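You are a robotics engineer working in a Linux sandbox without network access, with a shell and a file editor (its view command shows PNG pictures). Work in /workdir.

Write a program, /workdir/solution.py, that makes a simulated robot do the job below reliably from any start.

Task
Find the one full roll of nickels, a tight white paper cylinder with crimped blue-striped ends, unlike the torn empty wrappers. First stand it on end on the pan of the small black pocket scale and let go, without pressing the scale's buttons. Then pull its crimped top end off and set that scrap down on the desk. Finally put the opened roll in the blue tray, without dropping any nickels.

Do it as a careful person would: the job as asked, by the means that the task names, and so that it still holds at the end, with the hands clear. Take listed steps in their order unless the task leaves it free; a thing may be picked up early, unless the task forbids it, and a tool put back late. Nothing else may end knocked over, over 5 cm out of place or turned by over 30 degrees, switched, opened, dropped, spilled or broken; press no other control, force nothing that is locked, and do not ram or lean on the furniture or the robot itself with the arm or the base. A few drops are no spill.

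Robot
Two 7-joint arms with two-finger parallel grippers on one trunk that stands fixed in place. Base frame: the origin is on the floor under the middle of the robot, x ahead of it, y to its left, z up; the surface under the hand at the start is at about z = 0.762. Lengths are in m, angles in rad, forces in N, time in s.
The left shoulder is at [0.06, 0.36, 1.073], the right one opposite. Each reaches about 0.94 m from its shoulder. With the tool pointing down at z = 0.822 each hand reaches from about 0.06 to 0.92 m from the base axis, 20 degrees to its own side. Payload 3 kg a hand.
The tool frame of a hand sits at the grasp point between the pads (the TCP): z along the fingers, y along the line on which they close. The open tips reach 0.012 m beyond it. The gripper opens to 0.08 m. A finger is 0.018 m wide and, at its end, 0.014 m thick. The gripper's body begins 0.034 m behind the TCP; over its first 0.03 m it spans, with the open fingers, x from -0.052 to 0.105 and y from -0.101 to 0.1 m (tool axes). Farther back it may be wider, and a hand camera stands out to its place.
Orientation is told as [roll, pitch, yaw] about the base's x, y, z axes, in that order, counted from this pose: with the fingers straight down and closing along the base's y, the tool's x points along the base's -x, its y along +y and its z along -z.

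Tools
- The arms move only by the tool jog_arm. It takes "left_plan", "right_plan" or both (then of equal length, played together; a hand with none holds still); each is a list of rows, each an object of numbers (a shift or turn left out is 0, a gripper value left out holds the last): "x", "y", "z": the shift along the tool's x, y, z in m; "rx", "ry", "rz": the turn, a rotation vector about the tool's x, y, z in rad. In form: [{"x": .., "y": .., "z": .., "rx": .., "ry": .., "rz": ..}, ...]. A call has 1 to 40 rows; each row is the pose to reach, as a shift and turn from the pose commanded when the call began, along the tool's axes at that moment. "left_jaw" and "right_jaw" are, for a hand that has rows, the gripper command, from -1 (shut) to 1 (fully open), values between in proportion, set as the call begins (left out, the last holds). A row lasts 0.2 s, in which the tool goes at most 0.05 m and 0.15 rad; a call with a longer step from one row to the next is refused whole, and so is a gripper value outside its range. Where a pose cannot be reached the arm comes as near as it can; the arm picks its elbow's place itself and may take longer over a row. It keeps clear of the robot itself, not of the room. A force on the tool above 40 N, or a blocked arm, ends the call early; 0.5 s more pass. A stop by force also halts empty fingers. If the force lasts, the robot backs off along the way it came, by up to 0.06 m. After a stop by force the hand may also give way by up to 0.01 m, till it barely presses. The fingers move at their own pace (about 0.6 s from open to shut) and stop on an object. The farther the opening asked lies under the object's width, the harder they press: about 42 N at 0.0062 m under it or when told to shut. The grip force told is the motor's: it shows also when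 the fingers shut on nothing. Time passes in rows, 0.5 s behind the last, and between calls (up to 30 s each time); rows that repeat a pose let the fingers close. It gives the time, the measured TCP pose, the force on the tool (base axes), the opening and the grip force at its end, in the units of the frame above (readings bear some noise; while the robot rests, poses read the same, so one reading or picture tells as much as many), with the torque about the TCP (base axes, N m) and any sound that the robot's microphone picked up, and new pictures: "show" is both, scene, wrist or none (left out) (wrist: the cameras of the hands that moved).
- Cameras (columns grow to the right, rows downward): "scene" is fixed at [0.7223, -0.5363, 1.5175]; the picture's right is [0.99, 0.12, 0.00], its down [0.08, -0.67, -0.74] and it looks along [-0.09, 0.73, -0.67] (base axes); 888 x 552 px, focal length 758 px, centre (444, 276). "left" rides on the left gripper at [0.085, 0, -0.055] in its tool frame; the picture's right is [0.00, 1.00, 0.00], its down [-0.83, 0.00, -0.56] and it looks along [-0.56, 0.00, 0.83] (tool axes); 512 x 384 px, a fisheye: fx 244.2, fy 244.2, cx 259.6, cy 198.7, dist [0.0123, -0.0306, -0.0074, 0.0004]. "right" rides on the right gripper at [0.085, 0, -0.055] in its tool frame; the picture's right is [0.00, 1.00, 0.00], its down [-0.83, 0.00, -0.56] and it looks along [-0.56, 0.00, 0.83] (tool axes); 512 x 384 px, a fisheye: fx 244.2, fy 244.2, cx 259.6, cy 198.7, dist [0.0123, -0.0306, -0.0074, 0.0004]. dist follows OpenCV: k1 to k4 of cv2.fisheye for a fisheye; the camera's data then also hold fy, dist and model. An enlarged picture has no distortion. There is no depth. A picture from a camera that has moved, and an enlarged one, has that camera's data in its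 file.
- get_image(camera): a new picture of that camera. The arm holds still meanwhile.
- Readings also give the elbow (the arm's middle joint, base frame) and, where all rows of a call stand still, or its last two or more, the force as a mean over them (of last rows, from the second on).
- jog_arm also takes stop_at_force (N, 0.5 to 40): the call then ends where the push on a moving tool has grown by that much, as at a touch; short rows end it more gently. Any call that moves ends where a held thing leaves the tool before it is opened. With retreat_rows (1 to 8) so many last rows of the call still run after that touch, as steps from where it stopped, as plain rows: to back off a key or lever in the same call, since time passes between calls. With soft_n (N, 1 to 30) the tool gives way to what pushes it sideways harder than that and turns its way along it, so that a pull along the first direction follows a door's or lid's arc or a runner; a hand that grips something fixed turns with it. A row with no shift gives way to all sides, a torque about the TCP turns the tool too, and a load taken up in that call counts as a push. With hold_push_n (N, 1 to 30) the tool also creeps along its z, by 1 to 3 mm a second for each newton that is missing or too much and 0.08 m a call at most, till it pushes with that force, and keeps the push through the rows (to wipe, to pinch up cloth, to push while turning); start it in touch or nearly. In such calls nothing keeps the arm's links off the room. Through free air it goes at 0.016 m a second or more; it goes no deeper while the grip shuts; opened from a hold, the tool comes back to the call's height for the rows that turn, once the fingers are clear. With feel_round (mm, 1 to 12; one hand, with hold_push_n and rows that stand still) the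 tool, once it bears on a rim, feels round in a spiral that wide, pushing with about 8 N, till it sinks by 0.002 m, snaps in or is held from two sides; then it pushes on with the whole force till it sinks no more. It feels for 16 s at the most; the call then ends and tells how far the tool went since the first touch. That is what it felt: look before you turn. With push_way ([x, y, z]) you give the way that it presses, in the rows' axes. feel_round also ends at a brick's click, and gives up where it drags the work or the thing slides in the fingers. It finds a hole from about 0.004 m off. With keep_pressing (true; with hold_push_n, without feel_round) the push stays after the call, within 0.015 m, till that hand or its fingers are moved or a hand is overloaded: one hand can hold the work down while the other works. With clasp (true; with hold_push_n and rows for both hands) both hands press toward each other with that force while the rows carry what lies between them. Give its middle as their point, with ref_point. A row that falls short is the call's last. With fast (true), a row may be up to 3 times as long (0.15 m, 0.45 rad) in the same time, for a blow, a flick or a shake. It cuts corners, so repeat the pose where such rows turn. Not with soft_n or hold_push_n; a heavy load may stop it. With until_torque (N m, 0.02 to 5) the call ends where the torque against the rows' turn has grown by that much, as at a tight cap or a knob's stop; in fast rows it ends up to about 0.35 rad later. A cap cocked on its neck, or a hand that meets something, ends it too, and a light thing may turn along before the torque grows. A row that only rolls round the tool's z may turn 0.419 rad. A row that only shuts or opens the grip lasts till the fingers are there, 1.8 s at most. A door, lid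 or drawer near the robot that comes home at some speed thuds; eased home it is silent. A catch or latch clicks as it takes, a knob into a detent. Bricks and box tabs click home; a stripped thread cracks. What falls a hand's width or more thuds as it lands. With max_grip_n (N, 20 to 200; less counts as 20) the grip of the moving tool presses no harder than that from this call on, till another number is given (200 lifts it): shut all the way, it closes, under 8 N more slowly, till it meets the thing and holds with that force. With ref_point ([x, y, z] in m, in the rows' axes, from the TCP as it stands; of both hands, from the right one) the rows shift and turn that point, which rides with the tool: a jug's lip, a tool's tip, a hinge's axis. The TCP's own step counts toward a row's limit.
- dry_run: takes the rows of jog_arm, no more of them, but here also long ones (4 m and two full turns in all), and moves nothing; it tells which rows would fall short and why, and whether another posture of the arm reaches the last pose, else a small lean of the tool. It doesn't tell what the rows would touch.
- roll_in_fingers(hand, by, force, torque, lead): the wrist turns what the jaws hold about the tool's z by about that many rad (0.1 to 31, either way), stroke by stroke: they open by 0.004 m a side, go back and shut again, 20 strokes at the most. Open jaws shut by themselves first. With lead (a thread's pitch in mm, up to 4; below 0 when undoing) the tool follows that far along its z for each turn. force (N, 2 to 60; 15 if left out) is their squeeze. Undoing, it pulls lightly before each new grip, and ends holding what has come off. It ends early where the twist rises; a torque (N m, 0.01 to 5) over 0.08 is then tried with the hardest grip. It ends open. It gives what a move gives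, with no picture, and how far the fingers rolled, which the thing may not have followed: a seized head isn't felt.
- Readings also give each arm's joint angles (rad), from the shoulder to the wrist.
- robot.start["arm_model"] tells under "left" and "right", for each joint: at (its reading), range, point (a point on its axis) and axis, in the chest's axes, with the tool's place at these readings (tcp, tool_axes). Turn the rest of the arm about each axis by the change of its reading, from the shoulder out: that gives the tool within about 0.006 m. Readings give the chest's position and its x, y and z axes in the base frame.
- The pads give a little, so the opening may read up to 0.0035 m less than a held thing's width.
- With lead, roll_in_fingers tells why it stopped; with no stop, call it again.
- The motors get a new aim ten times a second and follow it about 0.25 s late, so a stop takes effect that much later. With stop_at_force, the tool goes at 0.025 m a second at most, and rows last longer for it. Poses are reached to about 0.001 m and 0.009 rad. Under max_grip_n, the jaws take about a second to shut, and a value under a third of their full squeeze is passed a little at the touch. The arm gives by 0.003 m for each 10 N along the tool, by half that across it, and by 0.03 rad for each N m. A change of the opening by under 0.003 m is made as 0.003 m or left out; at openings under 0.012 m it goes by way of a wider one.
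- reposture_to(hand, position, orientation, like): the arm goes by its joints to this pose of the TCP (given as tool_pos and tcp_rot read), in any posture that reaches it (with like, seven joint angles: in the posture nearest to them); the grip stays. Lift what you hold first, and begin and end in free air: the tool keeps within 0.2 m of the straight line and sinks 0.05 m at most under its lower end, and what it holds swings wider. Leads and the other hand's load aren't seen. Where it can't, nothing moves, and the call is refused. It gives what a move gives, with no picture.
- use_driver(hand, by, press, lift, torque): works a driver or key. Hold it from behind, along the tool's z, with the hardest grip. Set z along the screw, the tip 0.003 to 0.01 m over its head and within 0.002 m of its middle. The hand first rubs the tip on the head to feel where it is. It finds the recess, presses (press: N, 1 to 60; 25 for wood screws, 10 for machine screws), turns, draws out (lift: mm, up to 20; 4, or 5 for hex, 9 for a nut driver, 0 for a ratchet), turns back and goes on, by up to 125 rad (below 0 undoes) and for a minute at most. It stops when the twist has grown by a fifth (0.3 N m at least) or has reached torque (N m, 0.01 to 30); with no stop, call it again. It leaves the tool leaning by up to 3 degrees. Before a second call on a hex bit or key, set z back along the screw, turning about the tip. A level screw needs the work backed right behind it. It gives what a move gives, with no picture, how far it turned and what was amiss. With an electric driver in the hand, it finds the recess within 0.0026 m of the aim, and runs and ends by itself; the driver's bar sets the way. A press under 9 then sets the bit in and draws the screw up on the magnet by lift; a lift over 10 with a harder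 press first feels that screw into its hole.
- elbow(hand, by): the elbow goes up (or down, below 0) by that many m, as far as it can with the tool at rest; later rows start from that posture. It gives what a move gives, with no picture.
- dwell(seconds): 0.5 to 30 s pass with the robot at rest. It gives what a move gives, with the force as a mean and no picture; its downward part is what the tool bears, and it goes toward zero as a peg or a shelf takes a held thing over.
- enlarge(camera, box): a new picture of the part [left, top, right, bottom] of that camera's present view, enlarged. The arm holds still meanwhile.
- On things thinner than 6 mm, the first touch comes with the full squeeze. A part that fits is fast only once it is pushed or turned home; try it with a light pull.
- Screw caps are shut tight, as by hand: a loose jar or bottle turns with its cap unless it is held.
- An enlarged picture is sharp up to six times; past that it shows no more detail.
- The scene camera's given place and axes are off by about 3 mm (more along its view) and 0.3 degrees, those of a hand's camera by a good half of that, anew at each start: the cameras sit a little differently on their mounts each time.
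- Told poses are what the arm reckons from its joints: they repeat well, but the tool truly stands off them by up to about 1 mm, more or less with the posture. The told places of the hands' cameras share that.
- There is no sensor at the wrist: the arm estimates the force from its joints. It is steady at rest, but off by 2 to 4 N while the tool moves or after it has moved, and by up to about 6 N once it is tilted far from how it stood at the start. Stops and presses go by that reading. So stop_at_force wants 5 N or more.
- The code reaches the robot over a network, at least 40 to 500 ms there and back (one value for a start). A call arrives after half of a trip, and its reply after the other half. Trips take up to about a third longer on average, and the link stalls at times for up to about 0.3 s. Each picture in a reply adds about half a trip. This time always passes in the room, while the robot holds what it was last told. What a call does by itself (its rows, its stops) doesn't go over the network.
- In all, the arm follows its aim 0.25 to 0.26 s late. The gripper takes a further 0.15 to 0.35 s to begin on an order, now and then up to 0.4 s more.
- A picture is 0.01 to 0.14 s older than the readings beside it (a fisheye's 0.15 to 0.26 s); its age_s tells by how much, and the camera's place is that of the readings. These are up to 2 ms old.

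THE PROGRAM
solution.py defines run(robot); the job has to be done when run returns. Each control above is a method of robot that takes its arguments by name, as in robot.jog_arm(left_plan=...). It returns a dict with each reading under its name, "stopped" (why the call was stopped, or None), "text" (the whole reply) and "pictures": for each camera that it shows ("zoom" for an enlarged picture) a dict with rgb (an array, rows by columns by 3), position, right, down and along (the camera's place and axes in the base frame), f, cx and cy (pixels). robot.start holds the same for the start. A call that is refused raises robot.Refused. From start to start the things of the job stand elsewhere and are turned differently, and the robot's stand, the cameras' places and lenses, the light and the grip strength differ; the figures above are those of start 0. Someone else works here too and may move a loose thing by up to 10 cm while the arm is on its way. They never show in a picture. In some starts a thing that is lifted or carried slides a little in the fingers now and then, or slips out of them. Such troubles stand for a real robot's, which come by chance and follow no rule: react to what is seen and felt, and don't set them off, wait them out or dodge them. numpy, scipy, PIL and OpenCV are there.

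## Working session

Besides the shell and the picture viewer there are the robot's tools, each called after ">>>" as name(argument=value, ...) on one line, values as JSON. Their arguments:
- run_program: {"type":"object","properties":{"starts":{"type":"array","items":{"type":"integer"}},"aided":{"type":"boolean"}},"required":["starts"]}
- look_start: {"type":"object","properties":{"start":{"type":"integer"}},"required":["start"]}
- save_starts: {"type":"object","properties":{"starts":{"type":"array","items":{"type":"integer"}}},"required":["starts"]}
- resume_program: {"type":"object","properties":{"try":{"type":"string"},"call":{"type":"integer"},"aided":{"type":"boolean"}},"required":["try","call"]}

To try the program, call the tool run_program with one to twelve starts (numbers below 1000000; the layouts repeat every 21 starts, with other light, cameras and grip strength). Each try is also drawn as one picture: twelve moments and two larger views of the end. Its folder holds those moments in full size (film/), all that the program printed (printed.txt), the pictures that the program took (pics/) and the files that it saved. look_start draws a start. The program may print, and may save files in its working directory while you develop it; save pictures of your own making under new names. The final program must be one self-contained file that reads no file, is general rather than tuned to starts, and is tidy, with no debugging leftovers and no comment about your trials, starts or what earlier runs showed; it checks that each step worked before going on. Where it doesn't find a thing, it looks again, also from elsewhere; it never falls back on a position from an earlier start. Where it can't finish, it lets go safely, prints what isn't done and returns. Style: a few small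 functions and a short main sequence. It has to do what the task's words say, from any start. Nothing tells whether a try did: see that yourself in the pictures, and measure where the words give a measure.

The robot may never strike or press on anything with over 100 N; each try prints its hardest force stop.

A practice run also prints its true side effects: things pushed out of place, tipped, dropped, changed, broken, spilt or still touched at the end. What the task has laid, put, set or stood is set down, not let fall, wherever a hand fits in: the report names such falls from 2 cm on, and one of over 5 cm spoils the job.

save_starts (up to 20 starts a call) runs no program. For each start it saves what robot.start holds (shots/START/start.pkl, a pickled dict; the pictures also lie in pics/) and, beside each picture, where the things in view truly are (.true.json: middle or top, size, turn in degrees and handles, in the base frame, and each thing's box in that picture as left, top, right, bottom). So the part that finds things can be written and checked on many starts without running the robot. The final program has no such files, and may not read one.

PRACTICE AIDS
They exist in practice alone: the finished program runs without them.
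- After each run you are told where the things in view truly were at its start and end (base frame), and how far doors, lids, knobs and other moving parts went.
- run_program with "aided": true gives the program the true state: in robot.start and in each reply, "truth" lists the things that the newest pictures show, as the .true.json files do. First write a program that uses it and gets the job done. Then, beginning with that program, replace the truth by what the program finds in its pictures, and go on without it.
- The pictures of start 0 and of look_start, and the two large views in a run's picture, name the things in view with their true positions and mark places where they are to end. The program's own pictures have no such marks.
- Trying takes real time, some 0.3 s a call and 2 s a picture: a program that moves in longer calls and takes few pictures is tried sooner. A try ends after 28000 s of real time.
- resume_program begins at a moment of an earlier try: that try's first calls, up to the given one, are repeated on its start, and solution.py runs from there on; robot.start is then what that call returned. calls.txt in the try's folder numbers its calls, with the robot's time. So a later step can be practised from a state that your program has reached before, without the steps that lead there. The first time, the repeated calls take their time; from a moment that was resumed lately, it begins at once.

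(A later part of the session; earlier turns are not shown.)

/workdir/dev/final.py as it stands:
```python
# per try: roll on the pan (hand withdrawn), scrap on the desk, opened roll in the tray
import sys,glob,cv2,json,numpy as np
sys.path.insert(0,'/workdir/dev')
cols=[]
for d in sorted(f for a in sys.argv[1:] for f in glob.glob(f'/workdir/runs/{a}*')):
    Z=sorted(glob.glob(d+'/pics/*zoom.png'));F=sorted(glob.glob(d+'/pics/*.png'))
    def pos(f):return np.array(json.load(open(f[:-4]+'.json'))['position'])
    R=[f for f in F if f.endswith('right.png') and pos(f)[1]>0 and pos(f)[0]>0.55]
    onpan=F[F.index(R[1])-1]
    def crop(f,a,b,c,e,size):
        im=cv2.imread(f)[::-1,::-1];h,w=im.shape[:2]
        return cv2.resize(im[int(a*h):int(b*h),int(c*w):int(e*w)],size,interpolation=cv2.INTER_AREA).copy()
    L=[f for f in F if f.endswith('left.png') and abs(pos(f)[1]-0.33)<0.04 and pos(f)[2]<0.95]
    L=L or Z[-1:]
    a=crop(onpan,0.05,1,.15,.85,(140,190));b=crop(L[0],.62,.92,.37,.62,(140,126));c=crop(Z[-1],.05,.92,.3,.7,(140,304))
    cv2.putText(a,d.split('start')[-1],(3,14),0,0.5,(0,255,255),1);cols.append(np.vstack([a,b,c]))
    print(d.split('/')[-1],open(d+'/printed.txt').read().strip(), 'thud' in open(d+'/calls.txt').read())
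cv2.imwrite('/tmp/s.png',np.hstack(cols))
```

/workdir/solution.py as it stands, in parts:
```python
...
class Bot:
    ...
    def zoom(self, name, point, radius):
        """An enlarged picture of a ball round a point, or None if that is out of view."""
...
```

>>> run_program(starts=[634977,374935,961193,783156,393019,48662,732696,75418,643742,381327,769492,143546])

```text
start 634977: the program ran to its end; ended at 117 s after 73 calls; force stops 0; side effects: none; picture: runs/076_start634977/film.png
truly, at the start (base frame, m): nickel roll middle [0.873, -0.057, 0.803], turned -90.0 degrees; scale pan top [0.75, 0.17, 0.78], turned -90.0 degrees; coin tray middle [0.55, -0.023, 0.776], turned -88.0 degrees; focus ring middle [0.788, 0.34, 0.896], turned to 0.0 degrees (shut 0.0, open 180.0); nickel middle [0.648, -0.251, 0.763], turned -90.0 degrees; nickel middle [0.651, -0.187, 0.763], turned -10.0 degrees; nickel middle [0.649, -0.163, 0.763], turned -5.0 degrees; nickel middle [0.65, -0.31, 0.763], turned -80.0 degrees; nickel middle [0.648, -0.136, 0.763], turned -12.0 degrees; nickel middle [0.646, -0.11, 0.763], turned -20.0 degrees; coin microscope middle [0.8, 0.34, 0.896], turned -90.0 degrees; large loupe lens middle [0.734, -0.287, 0.771], turned to -145.0 degrees (shut 0.0, open -170.0); small loupe lens middle [0.713, -0.328, 0.771], turned to -0.0 degrees (shut 0.0, open -170.0); folding loupe middle [0.72, -0.319, 0.771], turned -90.0 degrees; nickel middle [0.644, -0.086, 0.763], turned -15.0 degrees; nickel middle [0.65, -0.377, 0.763], turned -100.0 degrees
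truly, at the end (base frame, m): nickel roll middle [0.546, -0.014, 0.807], turned -22.0 degrees; scale pan top [0.75, 0.17, 0.78], turned -90.0 degrees; coin tray middle [0.55, -0.023, 0.776], turned -88.0 degrees; nickel middle [0.644, -0.086, 0.763], turned -15.0 degrees; nickel middle [0.646, -0.11, 0.763], turned -20.0 degrees; nickel middle [0.648, -0.136, 0.763], turned -12.0 degrees; nickel middle [0.649, -0.163, 0.763], turned -5.0 degrees; nickel middle [0.651, -0.187, 0.763], turned -10.0 degrees; crimped wrapper end middle [0.476, 0.205, 0.767], turned -20.0 degrees; scale tare button middle [0.678, 0.142, 0.775], slid to -0.0 (shut 0.0, open 0.002); scale power button middle [0.678, 0.198, 0.775], slid to -0.0 (shut 0.0, open 0.002); nickel middle [0.648, -0.251, 0.763], turned -90.0 degrees; pocket scale middle [0.73, 0.17, 0.767], turned -90.0 degrees; scale pan middle [0.75, 0.17, 0.779], slid to 0.0 (shut 0.0, open 0.003); nickel middle [0.65, -0.31, 0.763], turned -80.0 degrees; microscope power button middle [0.742, 0.285, 0.777], slid to -0.0 (shut 0.0, open 0.002)
truly, parts that move: focus ring turns from 0 (shut) to 180 (open) degrees: 0 at the start, 0 to 0 on the way, 0 at the end; large loupe lens turns from 0 (shut) to -170 (open) degrees: -145 at the start, -145 to -145 on the way, -145 at the end; small loupe lens turns from 0 (shut) to -170 (open) degrees: -0 at the start, -0 to -0 on the way, -0 at the end; coin case lid turns from 0 (shut) to 105 (open) degrees: -0 at the start, -0 to -0 on the way, -0 at the end; scale power button slides from 0 (shut) to 2 (open) mm: -0 at the start, -0 to -0 on the way, -0 at the end; scale pan slides from 0 (shut) to 3 (open) mm: 0 at the start, 0 to 2.7 on the way, 0 at the end; scale tare button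 slides from 0 (shut) to 2 (open) mm: -0 at the start, -0 to -0 on the way, -0 at the end; microscope power button slides from 0 (shut) to 2 (open) mm: -0 at the start, -0 to -0 on the way, -0 at the end
Done.

start 374935: the program ran to its end; ended at 131 s after 73 calls; force stops 0; side effects: none; picture: runs/076_start374935/film.png
truly, at the start (base frame, m): nickel roll middle [0.873, -0.106, 0.803], turned -90.0 degrees; scale pan top [0.75, 0.12, 0.78], turned -90.0 degrees; coin tray middle [0.541, -0.167, 0.776], turned 3.0 degrees; nickel middle [0.648, -0.301, 0.763], turned -90.0 degrees; nickel middle [0.651, -0.36, 0.763], turned -80.0 degrees; nickel middle [0.651, -0.237, 0.763], turned -10.0 degrees; nickel middle [0.649, -0.212, 0.763], turned -5.0 degrees; nickel middle [0.65, -0.427, 0.763], turned -100.0 degrees; small loupe lens middle [0.713, -0.378, 0.771], turned to -0.0 degrees (shut 0.0, open -170.0); nickel middle [0.648, -0.186, 0.763], turned -12.0 degrees; nickel middle [0.649, -0.45, 0.763], turned -75.0 degrees; folding loupe middle [0.72, -0.369, 0.771], turned -90.0 degrees; large loupe lens middle [0.734, -0.337, 0.771], turned to -145.0 degrees (shut 0.0, open -170.0); nickel middle [0.649, -0.473, 0.763], turned -85.0 degrees; nickel middle [0.646, -0.16, 0.763], turned -20.0 degrees; nickel middle [0.644, -0.136, 0.763], turned -15.0 degrees
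truly, at the end (base frame, m): nickel roll middle [0.54, -0.156, 0.807], turned -17.0 degrees; scale pan top [0.75, 0.12, 0.78], turned -90.0 degrees; coin tray middle [0.541, -0.167, 0.776], turned 3.0 degrees; nickel middle [0.649, -0.212, 0.763], turned -5.0 degrees; nickel middle [0.648, -0.186, 0.763], turned -12.0 degrees; nickel middle [0.651, -0.237, 0.763], turned -10.0 degrees; nickel middle [0.646, -0.16, 0.763], turned -20.0 degrees; nickel middle [0.644, -0.136, 0.763], turned -15.0 degrees; nickel middle [0.648, -0.301, 0.763], turned -90.0 degrees; nickel middle [0.651, -0.36, 0.763], turned -80.0 degrees; scale tare button middle [0.678, 0.092, 0.775], slid to -0.0 (shut 0.0, open 0.002); large loupe lens middle [0.734, -0.337, 0.771], turned to -145.0 degrees (shut 0.0, open -170.0); folding loupe middle [0.72, -0.369, 0.771], turned -90.0 degrees; small loupe lens middle [0.713, -0.378, 0.771], turned to -0.0 degrees (shut 0.0, open -170.0); nickel middle [0.65, -0.427, 0.763], turned -100.0 degrees; scale power button middle [0.678, 0.148, 0.775], slid to -0.0 (shut 0.0, open 0.002)
truly, parts that move: small loupe lens turns from 0 (shut) to -170 (open) degrees: -0 at the start, -0 to -0 on the way, -0 at the end; large loupe lens turns from 0 (shut) to -170 (open) degrees: -145 at the start, -145 to -145 on the way, -145 at the end; coin case lid turns from 0 (shut) to 105 (open) degrees: -0 at the start, -0 to -0 on the way, -0 at the end; focus ring turns from 0 (shut) to 180 (open) degrees: 0 at the start, 0 to 0 on the way, 0 at the end; scale power button slides from 0 (shut) to 2 (open) mm: -0 at the start, -0 to -0 on the way, -0 at the end; scale pan slides from 0 (shut) to 3 (open) mm: 0 at the start, 0 to 3 on the way, 0 at the end;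 scale tare button slides from 0 (shut) to 2 (open) mm: -0 at the start, -0 to -0 on the way, -0 at the end; microscope power button slides from 0 (shut) to 2 (open) mm: -0 at the start, -0 to -0 on the way, -0 at the end
Done.

start 961193: the program ran to its end; ended at 96 s after 73 calls; force stops 0; side effects: none; picture: runs/076_start961193/film.png
truly, at the start (base frame, m): nickel roll middle [0.873, -0.057, 0.803], turned -90.0 degrees; scale pan top [0.75, 0.17, 0.78], turned -90.0 degrees; coin tray middle [0.531, -0.128, 0.776], turned 83.0 degrees; scale power button middle [0.678, 0.198, 0.775], slid to -0.0 (shut 0.0, open 0.002); scale tare button middle [0.678, 0.142, 0.775], slid to -0.0 (shut 0.0, open 0.002); focus ring middle [0.788, 0.34, 0.896], turned to 0.0 degrees (shut 0.0, open 180.0); nickel middle [0.65, -0.31, 0.763], turned -80.0 degrees; nickel middle [0.65, -0.377, 0.763], turned -100.0 degrees; nickel middle [0.649, -0.4, 0.763], turned -75.0 degrees; small loupe lens middle [0.713, -0.328, 0.771], turned to -0.0 degrees (shut 0.0, open -170.0); folding loupe middle [0.72, -0.319, 0.771], turned -90.0 degrees; nickel middle [0.649, -0.423, 0.763], turned -85.0 degrees; nickel middle [0.648, -0.251, 0.763], turned -90.0 degrees; large loupe lens middle [0.734, -0.287, 0.771], turned to -145.0 degrees (shut 0.0, open -170.0); pocket scale middle [0.73, 0.17, 0.767], turned -90.0 degrees; scale pan middle [0.75, 0.17, 0.779], slid to 0.0 (shut 0.0, open 0.003)
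truly, at the end (base frame, m): nickel roll middle [0.529, -0.121, 0.806], turned -21.0 degrees; scale pan top [0.75, 0.17, 0.78], turned -90.0 degrees; coin tray middle [0.531, -0.128, 0.776], turned 83.0 degrees; nickel middle [0.649, -0.163, 0.763], turned -5.0 degrees; nickel middle [0.651, -0.187, 0.763], turned -10.0 degrees; nickel middle [0.648, -0.136, 0.763], turned -12.0 degrees; nickel middle [0.646, -0.11, 0.763], turned -20.0 degrees; nickel middle [0.648, -0.251, 0.763], turned -90.0 degrees; nickel middle [0.644, -0.086, 0.763], turned -15.0 degrees; nickel middle [0.65, -0.31, 0.763], turned -80.0 degrees; large loupe lens middle [0.734, -0.287, 0.771], turned to -145.0 degrees (shut 0.0, open -170.0); crimped wrapper end middle [0.499, 0.203, 0.767], turned -19.0 degrees; scale tare button middle [0.678, 0.142, 0.775], slid to -0.0 (shut 0.0, open 0.002); small loupe lens middle [0.713, -0.328, 0.771], turned to -0.0 degrees (shut 0.0, open -170.0); folding loupe middle [0.72, -0.319, 0.771], turned -90.0 degrees; nickel middle [0.65, -0.377, 0.763], turned -100.0 degrees
truly, parts that move: scale power button slides from 0 (shut) to 2 (open) mm: -0 at the start, -0 to -0 on the way, -0 at the end; scale tare button slides from 0 (shut) to 2 (open) mm: -0 at the start, -0 to -0 on the way, -0 at the end; focus ring turns from 0 (shut) to 180 (open) degrees: 0 at the start, 0 to 0 on the way, 0 at the end; small loupe lens turns from 0 (shut) to -170 (open) degrees: -0 at the start, -0 to -0 on the way, -0 at the end; large loupe lens turns from 0 (shut) to -170 (open) degrees: -145 at the start, -145 to -145 on the way, -145 at the end; scale pan slides from 0 (shut) to 3 (open) mm: 0 at the start, 0 to 2.8 on the way, 0 at the end; coin case lid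 turns from 0 (shut) to 105 (open) degrees: -0 at the start, -0 to -0 on the way, -0 at the end; microscope power button slides from 0 (shut) to 2 (open) mm: -0 at the start, -0 to -0 on the way, -0 at the end
Done.

start 783156: the program ran to its end; ended at 94 s after 74 calls; force stops 0; side effects: none; picture: runs/076_start783156/film.png
truly, at the start (base frame, m): nickel roll middle [0.873, -0.007, 0.803], turned -90.0 degrees; scale pan top [0.75, 0.22, 0.78], turned -90.0 degrees; coin tray middle [0.54, -0.068, 0.776], turned 99.0 degrees; nickel middle [0.648, -0.201, 0.763], turned -90.0 degrees; nickel middle [0.65, -0.26, 0.763], turned -80.0 degrees; nickel middle [0.651, -0.137, 0.763], turned -10.0 degrees; scale power button middle [0.678, 0.248, 0.775], slid to -0.0 (shut 0.0, open 0.002); scale tare button middle [0.678, 0.192, 0.775], slid to -0.0 (shut 0.0, open 0.002); focus ring middle [0.788, 0.39, 0.896], turned to 0.0 degrees (shut 0.0, open 180.0); nickel middle [0.649, -0.113, 0.763], turned -5.0 degrees; nickel middle [0.65, -0.327, 0.763], turned -100.0 degrees; nickel middle [0.648, -0.086, 0.763], turned -12.0 degrees; small loupe lens middle [0.713, -0.278, 0.771], turned to -0.0 degrees (shut 0.0, open -170.0); folding loupe middle [0.72, -0.269, 0.771], turned -90.0 degrees; nickel middle [0.649, -0.35, 0.763], turned -75.0 degrees; scale pan middle [0.75, 0.22, 0.779], slid to 0.0 (shut 0.0, open 0.003)
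truly, at the end (base frame, m): nickel roll middle [0.539, -0.062, 0.806], turned -26.0 degrees; scale pan top [0.75, 0.22, 0.78], turned -90.0 degrees; coin tray middle [0.54, -0.068, 0.776], turned 99.0 degrees; nickel middle [0.649, -0.113, 0.763], turned -5.0 degrees; nickel middle [0.648, -0.086, 0.763], turned -12.0 degrees; nickel middle [0.651, -0.137, 0.763], turned -10.0 degrees; nickel middle [0.646, -0.06, 0.763], turned -20.0 degrees; nickel middle [0.644, -0.036, 0.763], turned -15.0 degrees; nickel middle [0.648, -0.201, 0.763], turned -90.0 degrees; nickel middle [0.65, -0.26, 0.763], turned -80.0 degrees; crimped wrapper end middle [0.5, 0.205, 0.767], turned -26.0 degrees; scale tare button middle [0.678, 0.192, 0.775], slid to -0.0 (shut 0.0, open 0.002); large loupe lens middle [0.734, -0.237, 0.771], turned to -145.0 degrees (shut 0.0, open -170.0); folding loupe middle [0.72, -0.269, 0.771], turned -90.0 degrees; small loupe lens middle [0.713, -0.278, 0.771], turned to -0.0 degrees (shut 0.0, open -170.0); nickel middle [0.65, -0.327, 0.763], turned -100.0 degrees
truly, parts that move: scale power button slides from 0 (shut) to 2 (open) mm: -0 at the start, -0 to -0 on the way, -0 at the end; scale tare button slides from 0 (shut) to 2 (open) mm: -0 at the start, -0 to -0 on the way, -0 at the end; focus ring turns from 0 (shut) to 180 (open) degrees: 0 at the start, 0 to 0 on the way, 0 at the end; small loupe lens turns from 0 (shut) to -170 (open) degrees: -0 at the start, -0 to -0 on the way, -0 at the end; scale pan slides from 0 (shut) to 3 (open) mm: 0 at the start, 0 to 2.9 on the way, 0 at the end; large loupe lens turns from 0 (shut) to -170 (open) degrees: -145 at the start, -145 to -145 on the way, -145 at the end; coin case lid turns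 from 0 (shut) to 105 (open) degrees: -0 at the start, -0 to -0 on the way, -0 at the end; microscope power button slides from 0 (shut) to 2 (open) mm: -0 at the start, -0 to -0 on the way, -0 at the end
Done.

start 393019: the program ran to its end; ended at 97 s after 73 calls; force stops 0; side effects: none; picture: runs/076_start393019/film.png
truly, at the start (base frame, m): nickel roll middle [0.873, -0.107, 0.803], turned -90.0 degrees; scale pan top [0.75, 0.12, 0.78], turned -90.0 degrees; coin tray middle [0.555, -0.197, 0.776], turned -76.0 degrees; focus ring middle [0.788, 0.29, 0.896], turned to 0.0 degrees (shut 0.0, open 180.0); scale power button middle [0.678, 0.148, 0.775], slid to -0.0 (shut 0.0, open 0.002); nickel middle [0.648, -0.301, 0.763], turned -90.0 degrees; nickel middle [0.65, -0.237, 0.763], turned -10.0 degrees; scale tare button middle [0.678, 0.092, 0.775], slid to -0.0 (shut 0.0, open 0.002); nickel middle [0.649, -0.213, 0.763], turned -5.0 degrees; nickel middle [0.65, -0.36, 0.763], turned -80.0 degrees; nickel middle [0.648, -0.186, 0.763], turned -12.0 degrees; nickel middle [0.646, -0.16, 0.763], turned -20.0 degrees; nickel middle [0.644, -0.136, 0.763], turned -15.0 degrees; pocket scale middle [0.73, 0.12, 0.767], turned -90.0 degrees; scale pan middle [0.75, 0.12, 0.779], slid to 0.0 (shut 0.0, open 0.003); coin microscope middle [0.8, 0.29, 0.896], turned -90.0 degrees
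truly, at the end (base frame, m): nickel roll middle [0.555, -0.188, 0.806], turned -17.0 degrees; scale pan top [0.75, 0.12, 0.78], turned -90.0 degrees; coin tray middle [0.555, -0.197, 0.776], turned -76.0 degrees; nickel middle [0.65, -0.237, 0.763], turned -10.0 degrees; nickel middle [0.649, -0.213, 0.763], turned -5.0 degrees; nickel middle [0.648, -0.186, 0.763], turned -12.0 degrees; nickel middle [0.648, -0.301, 0.763], turned -90.0 degrees; nickel middle [0.646, -0.16, 0.763], turned -20.0 degrees; nickel middle [0.644, -0.136, 0.763], turned -15.0 degrees; large loupe lens middle [0.734, -0.337, 0.771], turned to -145.0 degrees (shut 0.0, open -170.0); folding loupe middle [0.72, -0.369, 0.771], turned -90.0 degrees; small loupe lens middle [0.713, -0.378, 0.771], turned to -0.0 degrees (shut 0.0, open -170.0); scale tare button middle [0.678, 0.092, 0.775], slid to -0.0 (shut 0.0, open 0.002); scale power button middle [0.678, 0.148, 0.775], slid to -0.0 (shut 0.0, open 0.002); pocket scale middle [0.73, 0.12, 0.767], turned -90.0 degrees; scale pan middle [0.75, 0.12, 0.779], slid to 0.0 (shut 0.0, open 0.003)
truly, parts that move: focus ring turns from 0 (shut) to 180 (open) degrees: 0 at the start, 0 to 0 on the way, 0 at the end; scale power button slides from 0 (shut) to 2 (open) mm: -0 at the start, -0 to -0 on the way, -0 at the end; scale tare button slides from 0 (shut) to 2 (open) mm: -0 at the start, -0 to -0 on the way, -0 at the end; scale pan slides from 0 (shut) to 3 (open) mm: 0 at the start, 0 to 3 on the way, 0 at the end; coin case lid turns from 0 (shut) to 105 (open) degrees: -0 at the start, -0 to -0 on the way, -0 at the end; microscope power button slides from 0 (shut) to 2 (open) mm: -0 at the start, -0 to -0 on the way, -0 at the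 end; large loupe lens turns from 0 (shut) to -170 (open) degrees: -145 at the start, -145 to -145 on the way, -145 at the end; small loupe lens turns from 0 (shut) to -170 (open) degrees: -0 at the start, -0 to -0 on the way, -0 at the end
Done.

start 48662: the program ran to its end; ended at 116 s after 73 calls; force stops 0; side effects: none; picture: runs/076_start48662/film.png
truly, at the start (base frame, m): nickel roll middle [0.873, -0.056, 0.803], turned -90.0 degrees; scale pan top [0.75, 0.17, 0.78], turned -90.0 degrees; coin tray middle [0.554, -0.141, 0.776], turned -3.0 degrees; nickel middle [0.651, -0.31, 0.763], turned -80.0 degrees; nickel middle [0.65, -0.377, 0.763], turned -100.0 degrees; nickel middle [0.648, -0.251, 0.763], turned -90.0 degrees; nickel middle [0.649, -0.4, 0.763], turned -75.0 degrees; nickel middle [0.649, -0.423, 0.763], turned -85.0 degrees; small loupe lens middle [0.713, -0.328, 0.771], turned to -0.0 degrees (shut 0.0, open -170.0); folding loupe middle [0.72, -0.319, 0.771], turned -90.0 degrees; nickel middle [0.651, -0.187, 0.763], turned -10.0 degrees; large loupe lens middle [0.734, -0.287, 0.771], turned to -145.0 degrees (shut 0.0, open -170.0); nickel middle [0.653, -0.478, 0.763], turned -90.0 degrees; nickel middle [0.649, -0.162, 0.763], turned -5.0 degrees; nickel middle [0.653, -0.501, 0.763], turned -110.0 degrees; nickel middle [0.648, -0.136, 0.763], turned -12.0 degrees
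truly, at the end (base frame, m): nickel roll middle [0.556, -0.132, 0.807], turned -21.0 degrees; scale pan top [0.75, 0.17, 0.78], turned -90.0 degrees; coin tray middle [0.554, -0.141, 0.776], turned -3.0 degrees; nickel middle [0.649, -0.162, 0.763], turned -5.0 degrees; nickel middle [0.651, -0.187, 0.763], turned -10.0 degrees; nickel middle [0.648, -0.136, 0.763], turned -12.0 degrees; nickel middle [0.646, -0.11, 0.763], turned -20.0 degrees; nickel middle [0.648, -0.251, 0.763], turned -90.0 degrees; nickel middle [0.644, -0.086, 0.763], turned -15.0 degrees; nickel middle [0.651, -0.31, 0.763], turned -80.0 degrees; large loupe lens middle [0.734, -0.287, 0.771], turned to -145.0 degrees (shut 0.0, open -170.0); folding loupe middle [0.72, -0.319, 0.771], turned -90.0 degrees; small loupe lens middle [0.713, -0.328, 0.771], turned to -0.0 degrees (shut 0.0, open -170.0); nickel middle [0.65, -0.377, 0.763], turned -100.0 degrees; scale tare button middle [0.678, 0.142, 0.775], slid to -0.0 (shut 0.0, open 0.002); nickel middle [0.649, -0.4, 0.763], turned -75.0 degrees
truly, parts that move: small loupe lens turns from 0 (shut) to -170 (open) degrees: -0 at the start, -0 to -0 on the way, -0 at the end; large loupe lens turns from 0 (shut) to -170 (open) degrees: -145 at the start, -145 to -145 on the way, -145 at the end; coin case lid turns from 0 (shut) to 105 (open) degrees: -0 at the start, -0 to -0 on the way, -0 at the end; focus ring turns from 0 (shut) to 180 (open) degrees: 0 at the start, 0 to 0 on the way, 0 at the end; scale power button slides from 0 (shut) to 2 (open) mm: -0 at the start, -0 to -0 on the way, -0 at the end; scale pan slides from 0 (shut) to 3 (open) mm: 0 at the start, 0 to 2.9 on the way, 0 at the end; scale tare button slides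 from 0 (shut) to 2 (open) mm: -0 at the start, -0 to -0 on the way, -0 at the end; microscope power button slides from 0 (shut) to 2 (open) mm: -0 at the start, -0 to -0 on the way, -0 at the end
Done.

start 732696: the program ran to its end; ended at 94 s after 73 calls; force stops 0; side effects: none; picture: runs/076_start732696/film.png
truly, at the start (base frame, m): nickel roll middle [0.873, -0.057, 0.803], turned -90.0 degrees; scale pan top [0.75, 0.17, 0.78], turned -90.0 degrees; coin tray middle [0.584, -0.014, 0.777], turned 174.0 degrees; focus ring middle [0.788, 0.34, 0.896], turned to 0.0 degrees (shut 0.0, open 180.0); coin microscope middle [0.8, 0.34, 0.896], turned -90.0 degrees; scale power button middle [0.678, 0.198, 0.775], slid to -0.0 (shut 0.0, open 0.002); scale tare button middle [0.678, 0.142, 0.775], slid to -0.0 (shut 0.0, open 0.002); scale pan middle [0.75, 0.17, 0.779], slid to 0.0 (shut 0.0, open 0.003); pocket scale middle [0.73, 0.17, 0.767], turned -90.0 degrees; microscope power button middle [0.742, 0.285, 0.777], slid to -0.0 (shut 0.0, open 0.002); nickel middle [0.648, -0.251, 0.763], turned -90.0 degrees; nickel middle [0.651, -0.187, 0.763], turned -10.0 degrees; nickel middle [0.649, -0.163, 0.763], turned -5.0 degrees; nickel middle [0.65, -0.31, 0.763], turned -80.0 degrees; nickel middle [0.648, -0.136, 0.763], turned -12.0 degrees; nickel middle [0.646, -0.11, 0.763], turned -20.0 degrees
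truly, at the end (base frame, m): nickel roll middle [0.584, -0.008, 0.807], turned -21.0 degrees; scale pan top [0.75, 0.17, 0.78], turned -90.0 degrees; coin tray middle [0.584, -0.014, 0.777], turned 174.0 degrees; nickel middle [0.644, -0.086, 0.763], turned -15.0 degrees; nickel middle [0.646, -0.11, 0.763], turned -20.0 degrees; nickel middle [0.648, -0.136, 0.763], turned -12.0 degrees; nickel middle [0.649, -0.163, 0.763], turned -5.0 degrees; nickel middle [0.651, -0.187, 0.763], turned -10.0 degrees; scale tare button middle [0.678, 0.142, 0.775], slid to -0.0 (shut 0.0, open 0.002); scale power button middle [0.678, 0.198, 0.775], slid to -0.0 (shut 0.0, open 0.002); crimped wrapper end middle [0.5, 0.202, 0.767], turned -21.0 degrees; pocket scale middle [0.73, 0.17, 0.767], turned -90.0 degrees; nickel middle [0.648, -0.251, 0.763], turned -90.0 degrees; scale pan middle [0.75, 0.17, 0.779], slid to 0.0 (shut 0.0, open 0.003); microscope power button middle [0.742, 0.285, 0.777], slid to -0.0 (shut 0.0, open 0.002); nickel middle [0.65, -0.31, 0.763], turned -80.0 degrees
truly, parts that move: focus ring turns from 0 (shut) to 180 (open) degrees: 0 at the start, 0 to 0 on the way, 0 at the end; scale power button slides from 0 (shut) to 2 (open) mm: -0 at the start, -0 to -0 on the way, -0 at the end; scale tare button slides from 0 (shut) to 2 (open) mm: -0 at the start, -0 to -0 on the way, -0 at the end; scale pan slides from 0 (shut) to 3 (open) mm: 0 at the start, 0 to 2.8 on the way, 0 at the end; microscope power button slides from 0 (shut) to 2 (open) mm: -0 at the start, -0 to -0 on the way, -0 at the end; coin case lid turns from 0 (shut) to 105 (open) degrees: -0 at the start, -0 to -0 on the way, -0 at the end; large loupe lens turns from 0 (shut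) to -170 (open) degrees: -145 at the start, -145 to -145 on the way, -145 at the end
Done.

start 75418: the program ran to its end; ended at 116 s after 71 calls; force stops 0; side effects: none; picture: runs/076_start75418/film.png
truly, at the start (base frame, m): nickel roll middle [0.873, -0.007, 0.803], turned -90.0 degrees; scale pan top [0.75, 0.22, 0.78], turned -90.0 degrees; coin tray middle [0.548, -0.01, 0.776], turned 44.0 degrees; focus ring middle [0.788, 0.39, 0.896], turned to 0.0 degrees (shut 0.0, open 180.0); coin microscope middle [0.8, 0.39, 0.896], turned -90.0 degrees; scale power button middle [0.678, 0.248, 0.775], slid to -0.0 (shut 0.0, open 0.002); nickel middle [0.648, -0.201, 0.763], turned -90.0 degrees; microscope power button middle [0.742, 0.335, 0.777], slid to -0.0 (shut 0.0, open 0.002); scale tare button middle [0.678, 0.192, 0.775], slid to -0.0 (shut 0.0, open 0.002); nickel middle [0.65, -0.26, 0.763], turned -80.0 degrees; nickel middle [0.651, -0.137, 0.763], turned -10.0 degrees; nickel middle [0.649, -0.113, 0.763], turned -5.0 degrees; nickel middle [0.648, -0.086, 0.763], turned -12.0 degrees; scale pan middle [0.75, 0.22, 0.779], slid to 0.0 (shut 0.0, open 0.003); coin case lid middle [0.569, 0.535, 0.785], turned to -0.0 degrees (shut 0.0, open 105.0); pocket scale middle [0.73, 0.22, 0.767], turned -90.0 degrees
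truly, at the end (base frame, m): nickel roll middle [0.527, -0.026, 0.807], turned -26.0 degrees; scale pan top [0.75, 0.22, 0.78], turned -90.0 degrees; coin tray middle [0.548, -0.01, 0.777], turned 44.0 degrees; nickel middle [0.646, -0.06, 0.763], turned -20.0 degrees; nickel middle [0.648, -0.086, 0.763], turned -12.0 degrees; nickel middle [0.644, -0.036, 0.763], turned -15.0 degrees; nickel middle [0.649, -0.113, 0.763], turned -5.0 degrees; nickel middle [0.651, -0.137, 0.763], turned -10.0 degrees; crimped wrapper end middle [0.5, 0.205, 0.767], turned -26.0 degrees; nickel middle [0.648, -0.201, 0.763], turned -90.0 degrees; scale tare button middle [0.678, 0.192, 0.775], slid to -0.0 (shut 0.0, open 0.002); scale power button middle [0.678, 0.248, 0.775], slid to -0.0 (shut 0.0, open 0.002); nickel middle [0.65, -0.26, 0.763], turned -80.0 degrees; pocket scale middle [0.73, 0.22, 0.767], turned -90.0 degrees; scale pan middle [0.75, 0.22, 0.779], slid to 0.0 (shut 0.0, open 0.003); large loupe lens middle [0.734, -0.237, 0.771], turned to -145.0 degrees (shut 0.0, open -170.0)
truly, parts that move: focus ring turns from 0 (shut) to 180 (open) degrees: 0 at the start, 0 to 0 on the way, 0 at the end; scale power button slides from 0 (shut) to 2 (open) mm: -0 at the start, -0 to -0 on the way, -0 at the end; microscope power button slides from 0 (shut) to 2 (open) mm: -0 at the start, -0 to -0 on the way, -0 at the end; scale tare button slides from 0 (shut) to 2 (open) mm: -0 at the start, -0 to -0 on the way, -0 at the end; scale pan slides from 0 (shut) to 3 (open) mm: 0 at the start, 0 to 3 on the way, 0 at the end; coin case lid turns from 0 (shut) to 105 (open) degrees: -0 at the start, -0 to -0 on the way, -0 at the end; small loupe lens turns from 0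 (shut) to -170 (open) degrees: -0 at the start, -0 to -0 on the way, -0 at the end; large loupe lens turns from 0 (shut) to -170 (open) degrees: -145 at the start, -145 to -145 on the way, -145 at the end
Not done as asked: all steps were taken, but something has fallen.

start 643742: the program ran to its end; ended at 109 s after 73 calls; force stops 0; side effects: none; picture: runs/076_start643742/film.png
truly, at the start (base frame, m): nickel roll middle [0.873, -0.007, 0.803], turned -90.0 degrees; scale pan top [0.75, 0.22, 0.78], turned -90.0 degrees; coin tray middle [0.561, -0.055, 0.776], turned -91.0 degrees; focus ring middle [0.788, 0.39, 0.896], turned to 0.0 degrees (shut 0.0, open 180.0); scale power button middle [0.678, 0.248, 0.775], slid to -0.0 (shut 0.0, open 0.002); coin microscope middle [0.8, 0.39, 0.896], turned -90.0 degrees; scale tare button middle [0.678, 0.192, 0.775], slid to -0.0 (shut 0.0, open 0.002); scale pan middle [0.75, 0.22, 0.779], slid to 0.0 (shut 0.0, open 0.003); microscope power button middle [0.742, 0.335, 0.777], slid to -0.0 (shut 0.0, open 0.002); nickel middle [0.648, -0.201, 0.763], turned -90.0 degrees; pocket scale middle [0.73, 0.22, 0.767], turned -90.0 degrees; nickel middle [0.65, -0.26, 0.763], turned -80.0 degrees; nickel middle [0.651, -0.137, 0.763], turned -10.0 degrees; nickel middle [0.649, -0.113, 0.763], turned -5.0 degrees; nickel middle [0.65, -0.327, 0.763], turned -100.0 degrees; nickel middle [0.648, -0.086, 0.763], turned -12.0 degrees
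truly, at the end (base frame, m): nickel roll middle [0.561, -0.049, 0.807], turned -27.0 degrees; scale pan top [0.75, 0.22, 0.78], turned -90.0 degrees; coin tray middle [0.561, -0.055, 0.776], turned -91.0 degrees; nickel middle [0.648, -0.086, 0.763], turned -12.0 degrees; nickel middle [0.649, -0.113, 0.763], turned -5.0 degrees; nickel middle [0.646, -0.06, 0.763], turned -20.0 degrees; nickel middle [0.651, -0.137, 0.763], turned -10.0 degrees; nickel middle [0.644, -0.036, 0.763], turned -15.0 degrees; nickel middle [0.648, -0.201, 0.763], turned -90.0 degrees; nickel middle [0.65, -0.26, 0.763], turned -80.0 degrees; crimped wrapper end middle [0.5, 0.203, 0.767], turned -27.0 degrees; scale tare button middle [0.678, 0.192, 0.775], slid to -0.0 (shut 0.0, open 0.002); large loupe lens middle [0.734, -0.237, 0.771], turned to -145.0 degrees (shut 0.0, open -170.0); folding loupe middle [0.72, -0.269, 0.771], turned -90.0 degrees; small loupe lens middle [0.713, -0.278, 0.771], turned to -0.0 degrees (shut 0.0, open -170.0); scale power button middle [0.678, 0.248, 0.775], slid to -0.0 (shut 0.0, open 0.002)
truly, parts that move: focus ring turns from 0 (shut) to 180 (open) degrees: 0 at the start, 0 to 0 on the way, 0 at the end; scale power button slides from 0 (shut) to 2 (open) mm: -0 at the start, -0 to -0 on the way, -0 at the end; scale tare button slides from 0 (shut) to 2 (open) mm: -0 at the start, -0 to -0 on the way, -0 at the end; scale pan slides from 0 (shut) to 3 (open) mm: 0 at the start, 0 to 3 on the way, 0 at the end; microscope power button slides from 0 (shut) to 2 (open) mm: -0 at the start, -0 to -0 on the way, -0 at the end; small loupe lens turns from 0 (shut) to -170 (open) degrees: -0 at the start, -0 to -0 on the way, -0 at the end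; large loupe lens turns from 0 (shut) to -170 (open) degrees: -145 at the start, -145 to -145 on the way, -145 at the end; coin case lid turns from 0 (shut) to 105 (open) degrees: -0 at the start, -0 to -0 on the way, -0 at the end
Done.

start 381327: the program ran to its end; ended at 91 s after 74 calls; force stops 0; side effects: none; picture: runs/076_start381327/film.png
truly, at the start (base frame, m): nickel roll middle [0.873, -0.057, 0.803], turned -90.0 degrees; scale pan top [0.75, 0.17, 0.78], turned -90.0 degrees; coin tray middle [0.553, -0.051, 0.776], turned -17.0 degrees; focus ring middle [0.788, 0.34, 0.896], turned to 0.0 degrees (shut 0.0, open 180.0); coin microscope middle [0.8, 0.34, 0.896], turned -90.0 degrees; scale power button middle [0.678, 0.198, 0.775], slid to -0.0 (shut 0.0, open 0.002); scale tare button middle [0.678, 0.142, 0.775], slid to -0.0 (shut 0.0, open 0.002); microscope power button middle [0.742, 0.285, 0.777], slid to -0.0 (shut 0.0, open 0.002); scale pan middle [0.75, 0.17, 0.779], slid to 0.0 (shut 0.0, open 0.003); pocket scale middle [0.73, 0.17, 0.767], turned -90.0 degrees; nickel middle [0.648, -0.251, 0.763], turned -90.0 degrees; nickel middle [0.65, -0.31, 0.763], turned -80.0 degrees; nickel middle [0.651, -0.187, 0.763], turned -10.0 degrees; nickel middle [0.649, -0.163, 0.763], turned -5.0 degrees; nickel middle [0.602, 0.469, 0.773], turned -70.0 degrees; coin case lid middle [0.569, 0.485, 0.785], turned to -0.0 degrees (shut 0.0, open 105.0)
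truly, at the end (base frame, m): nickel roll middle [0.551, -0.046, 0.807], turned -22.0 degrees; scale pan top [0.75, 0.17, 0.78], turned -90.0 degrees; coin tray middle [0.553, -0.051, 0.776], turned -17.0 degrees; nickel middle [0.644, -0.086, 0.763], turned -15.0 degrees; nickel middle [0.646, -0.11, 0.763], turned -20.0 degrees; nickel middle [0.648, -0.136, 0.763], turned -12.0 degrees; nickel middle [0.649, -0.163, 0.763], turned -5.0 degrees; nickel middle [0.651, -0.187, 0.763], turned -10.0 degrees; crimped wrapper end middle [0.499, 0.204, 0.767], turned -21.0 degrees; scale tare button middle [0.678, 0.142, 0.775], slid to -0.0 (shut 0.0, open 0.002); nickel middle [0.648, -0.251, 0.763], turned -90.0 degrees; scale power button middle [0.678, 0.198, 0.775], slid to -0.0 (shut 0.0, open 0.002); pocket scale middle [0.73, 0.17, 0.767], turned -90.0 degrees; nickel middle [0.65, -0.31, 0.763], turned -80.0 degrees; scale pan middle [0.75, 0.17, 0.779], slid to 0.0 (shut 0.0, open 0.003); large loupe lens middle [0.734, -0.287, 0.771], turned to -145.0 degrees (shut 0.0, open -170.0)
truly, parts that move: focus ring turns from 0 (shut) to 180 (open) degrees: 0 at the start, 0 to 0 on the way, 0 at the end; scale power button slides from 0 (shut) to 2 (open) mm: -0 at the start, -0 to -0 on the way, -0 at the end; scale tare button slides from 0 (shut) to 2 (open) mm: -0 at the start, -0 to -0 on the way, -0 at the end; microscope power button slides from 0 (shut) to 2 (open) mm: -0 at the start, -0 to -0 on the way, -0 at the end; scale pan slides from 0 (shut) to 3 (open) mm: 0 at the start, 0 to 2.9 on the way, 0 at the end; coin case lid turns from 0 (shut) to 105 (open) degrees: -0 at the start, -0 to -0 on the way, -0 at the end; large loupe lens turns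 from 0 (shut) to -170 (open) degrees: -145 at the start, -145 to -145 on the way, -145 at the end
Done.

start 769492: the program ran to its end; ended at 101 s after 74 calls; force stops 0; side effects: none; picture: runs/076_start769492/film.png
truly, at the start (base frame, m): nickel roll middle [0.873, -0.057, 0.803], turned -90.0 degrees; scale pan top [0.75, 0.17, 0.78], turned -90.0 degrees; coin tray middle [0.529, -0.037, 0.776], turned -91.0 degrees; nickel middle [0.648, -0.251, 0.763], turned -90.0 degrees; nickel middle [0.651, -0.187, 0.763], turned -10.0 degrees; nickel middle [0.649, -0.163, 0.763], turned -5.0 degrees; nickel middle [0.648, -0.136, 0.763], turned -12.0 degrees; nickel middle [0.65, -0.31, 0.763], turned -80.0 degrees; nickel middle [0.646, -0.11, 0.763], turned -20.0 degrees; nickel middle [0.644, -0.086, 0.763], turned -15.0 degrees; small loupe lens middle [0.713, -0.328, 0.771], turned to -0.0 degrees (shut 0.0, open -170.0); large loupe lens middle [0.734, -0.287, 0.771], turned to -145.0 degrees (shut 0.0, open -170.0); folding loupe middle [0.72, -0.319, 0.771], turned -90.0 degrees; nickel middle [0.65, -0.377, 0.763], turned -100.0 degrees; nickel middle [0.649, -0.4, 0.763], turned -75.0 degrees; nickel middle [0.649, -0.423, 0.763], turned -85.0 degrees
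truly, at the end (base frame, m): nickel roll middle [0.531, -0.025, 0.806], turned -20.0 degrees; scale pan top [0.75, 0.17, 0.78], turned -90.0 degrees; coin tray middle [0.529, -0.037, 0.776], turned -91.0 degrees; nickel middle [0.644, -0.086, 0.763], turned -15.0 degrees; nickel middle [0.646, -0.11, 0.763], turned -20.0 degrees; nickel middle [0.648, -0.136, 0.763], turned -12.0 degrees; nickel middle [0.649, -0.163, 0.763], turned -5.0 degrees; nickel middle [0.651, -0.187, 0.763], turned -10.0 degrees; crimped wrapper end middle [0.5, 0.202, 0.767], turned -20.0 degrees; scale tare button middle [0.678, 0.142, 0.775], slid to -0.0 (shut 0.0, open 0.002); nickel middle [0.648, -0.251, 0.763], turned -90.0 degrees; scale power button middle [0.678, 0.198, 0.775], slid to -0.0 (shut 0.0, open 0.002); pocket scale middle [0.73, 0.17, 0.767], turned -90.0 degrees; scale pan middle [0.75, 0.17, 0.779], slid to 0.0 (shut 0.0, open 0.003); nickel middle [0.65, -0.31, 0.763], turned -80.0 degrees; large loupe lens middle [0.734, -0.287, 0.771], turned to -145.0 degrees (shut 0.0, open -170.0)
truly, parts that move: small loupe lens turns from 0 (shut) to -170 (open) degrees: -0 at the start, -0 to -0 on the way, -0 at the end; large loupe lens turns from 0 (shut) to -170 (open) degrees: -145 at the start, -145 to -145 on the way, -145 at the end; coin case lid turns from 0 (shut) to 105 (open) degrees: -0 at the start, -0 to -0 on the way, -0 at the end; focus ring turns from 0 (shut) to 180 (open) degrees: 0 at the start, 0 to 0 on the way, 0 at the end; scale power button slides from 0 (shut) to 2 (open) mm: -0 at the start, -0 to -0 on the way, -0 at the end; scale pan slides from 0 (shut) to 3 (open) mm: 0 at the start, 0 to 2.7 on the way, 0 at the end; scale tare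 button slides from 0 (shut) to 2 (open) mm: -0 at the start, -0 to -0 on the way, -0 at the end; microscope power button slides from 0 (shut) to 2 (open) mm: -0 at the start, -0 to -0 on the way, -0 at the end
Done.

start 143546: the program ran to its end; ended at 109 s after 73 calls; force stops 0; side effects: none; picture: runs/076_start143546/film.png
truly, at the start (base frame, m): nickel roll middle [0.873, -0.057, 0.803], turned -90.0 degrees; scale pan top [0.75, 0.17, 0.78], turned -90.0 degrees; coin tray middle [0.551, -0.02, 0.776], turned -93.0 degrees; nickel middle [0.651, -0.187, 0.763], turned -10.0 degrees; nickel middle [0.649, -0.163, 0.763], turned -5.0 degrees; nickel middle [0.648, -0.251, 0.763], turned -90.0 degrees; nickel middle [0.648, -0.136, 0.763], turned -12.0 degrees; nickel middle [0.646, -0.11, 0.763], turned -20.0 degrees; large loupe lens middle [0.734, -0.287, 0.771], turned to -145.0 degrees (shut 0.0, open -170.0); nickel middle [0.65, -0.31, 0.763], turned -80.0 degrees; nickel middle [0.644, -0.086, 0.763], turned -15.0 degrees; folding loupe middle [0.72, -0.319, 0.771], turned -90.0 degrees; small loupe lens middle [0.713, -0.328, 0.771], turned to -0.0 degrees (shut 0.0, open -170.0); nickel middle [0.65, -0.377, 0.763], turned -100.0 degrees; nickel middle [0.649, -0.4, 0.763], turned -75.0 degrees; crimped wrapper end middle [0.875, -0.058, 0.836], turned -90.0 degrees
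truly, at the end (base frame, m): nickel roll middle [0.548, -0.006, 0.807], turned -21.0 degrees; scale pan top [0.75, 0.17, 0.78], turned -90.0 degrees; coin tray middle [0.551, -0.02, 0.776], turned -93.0 degrees; nickel middle [0.644, -0.086, 0.763], turned -15.0 degrees; nickel middle [0.646, -0.11, 0.763], turned -20.0 degrees; nickel middle [0.648, -0.136, 0.763], turned -12.0 degrees; nickel middle [0.649, -0.163, 0.763], turned -5.0 degrees; crimped wrapper end middle [0.5, 0.204, 0.767], turned -20.0 degrees; nickel middle [0.651, -0.187, 0.763], turned -10.0 degrees; scale tare button middle [0.678, 0.142, 0.775], slid to -0.0 (shut 0.0, open 0.002); scale power button middle [0.678, 0.198, 0.775], slid to -0.0 (shut 0.0, open 0.002); nickel middle [0.648, -0.251, 0.763], turned -90.0 degrees; pocket scale middle [0.73, 0.17, 0.767], turned -90.0 degrees; scale pan middle [0.75, 0.17, 0.779], slid to 0.0 (shut 0.0, open 0.003); nickel middle [0.65, -0.31, 0.763], turned -80.0 degrees; microscope power button middle [0.742, 0.285, 0.777], slid to -0.0 (shut 0.0, open 0.002)
truly, parts that move: large loupe lens turns from 0 (shut) to -170 (open) degrees: -145 at the start, -145 to -145 on the way, -145 at the end; small loupe lens turns from 0 (shut) to -170 (open) degrees: -0 at the start, -0 to -0 on the way, -0 at the end; coin case lid turns from 0 (shut) to 105 (open) degrees: -0 at the start, -0 to -0 on the way, -0 at the end; focus ring turns from 0 (shut) to 180 (open) degrees: 0 at the start, 0 to 0 on the way, 0 at the end; scale power button slides from 0 (shut) to 2 (open) mm: -0 at the start, -0 to -0 on the way, -0 at the end; scale pan slides from 0 (shut) to 3 (open) mm: 0 at the start, 0 to 3 on the way, 0 at the end; scale tare button slides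 from 0 (shut) to 2 (open) mm: -0 at the start, -0 to -0 on the way, -0 at the end; microscope power button slides from 0 (shut) to 2 (open) mm: -0 at the start, -0 to -0 on the way, -0 at the end
Done.
```

```bash
cd /workdir && sed -i 's/c=crop(Z\[-1\]/c=crop(Z[-1]/' dev/final.py && python3 dev/final.py 076 | awk '{printf "%s; ", $0}'
```

```text
076_start143546 Done. False; 076_start374935 Done. False; 076_start381327 Done. False; 076_start393019 Done. False; 076_start48662 Done. False; 076_start634977 Done. False; 076_start643742 Done. False; 076_start732696 Done. False; 076_start75418 Not done as asked: all steps were taken, but something has fallen. False; 076_start769492 Done. False; 076_start783156 Done. False; 076_start961193 Done. False; 
```

View /tmp/s.png

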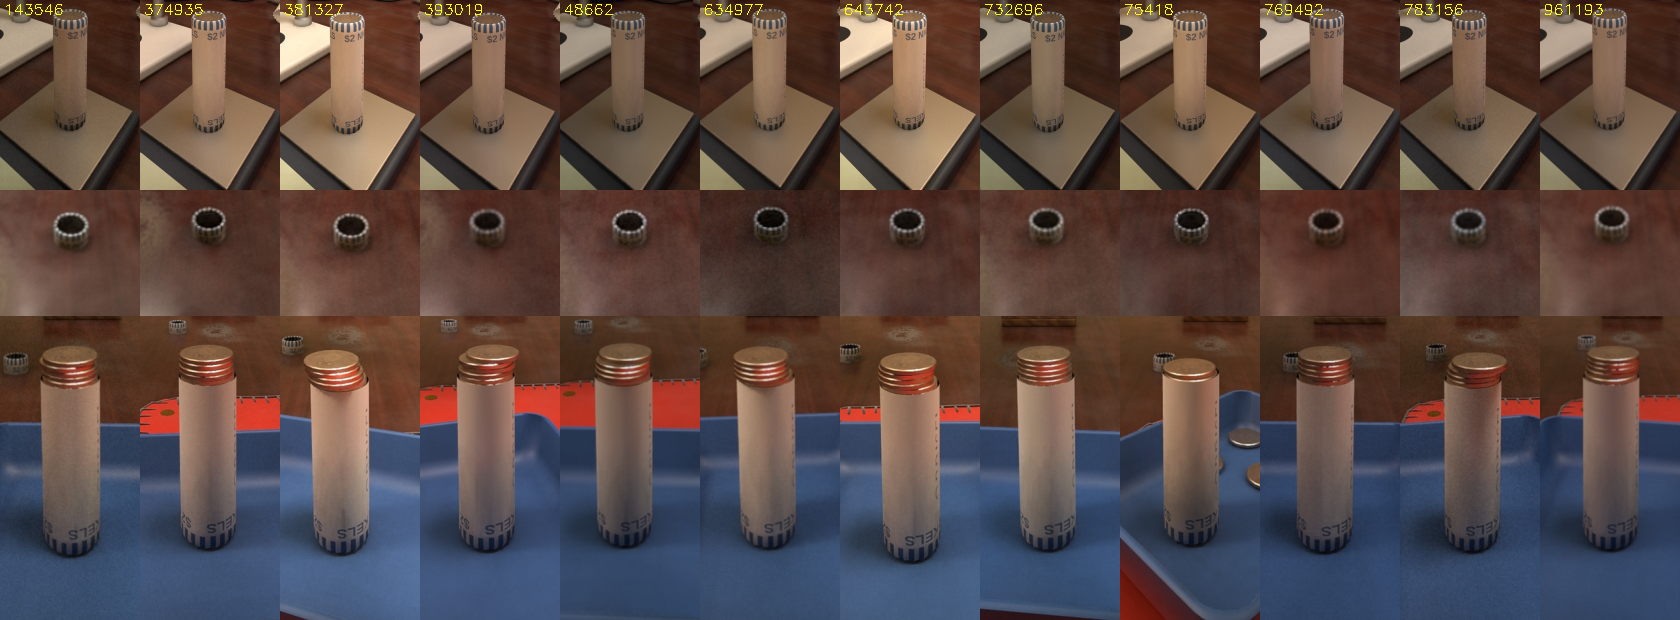

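```bash
cd /workdir && cmp solution.py runs/076_start75418/solution.py && echo "tested file" && grep -n "open(\|imwrite\|truth\|pickle" solution.py; python3 - <<'E'
import glob,cv2,numpy as np
d='runs/076_start75418'
F=sorted(glob.glob(d+'/pics/*left.png'));Z=sorted(glob.glob(d+'/pics/*zoom.png'))
ims=[]
for f in sorted(F[-6:-1]+[Z[-2]])[:5]:
    im=cv2.resize(cv2.imread(f)[::-1,::-1],(320,240),interpolation=cv2.INTER_AREA).copy()
    cv2.putText(im,f.split('/')[-1],(3,14),0,0.5,(0,255,255),1);ims.append(im)
cv2.imwrite('/tmp/s.png',np.hstack(ims))
E
```

```text
tested file
```

View /tmp/s.png

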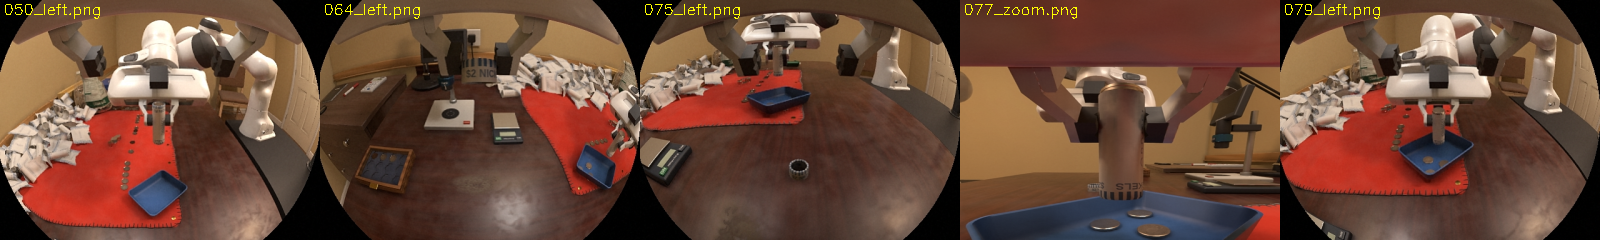

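```bash
cd /workdir && cmp solution.py dev/main_v8.py && echo "identical to v8" && python3 -c "import ast;ast.parse(open('solution.py').read());print('parses')" && wc -l solution.py && (grep -nE "open\(|truth|pickle|imwrite|np\.load|np\.save|\.save\(" solution.py || echo "no file access or truth use")
```

```text
identical to v8
parses
617 solution.py
no file access or truth use
```

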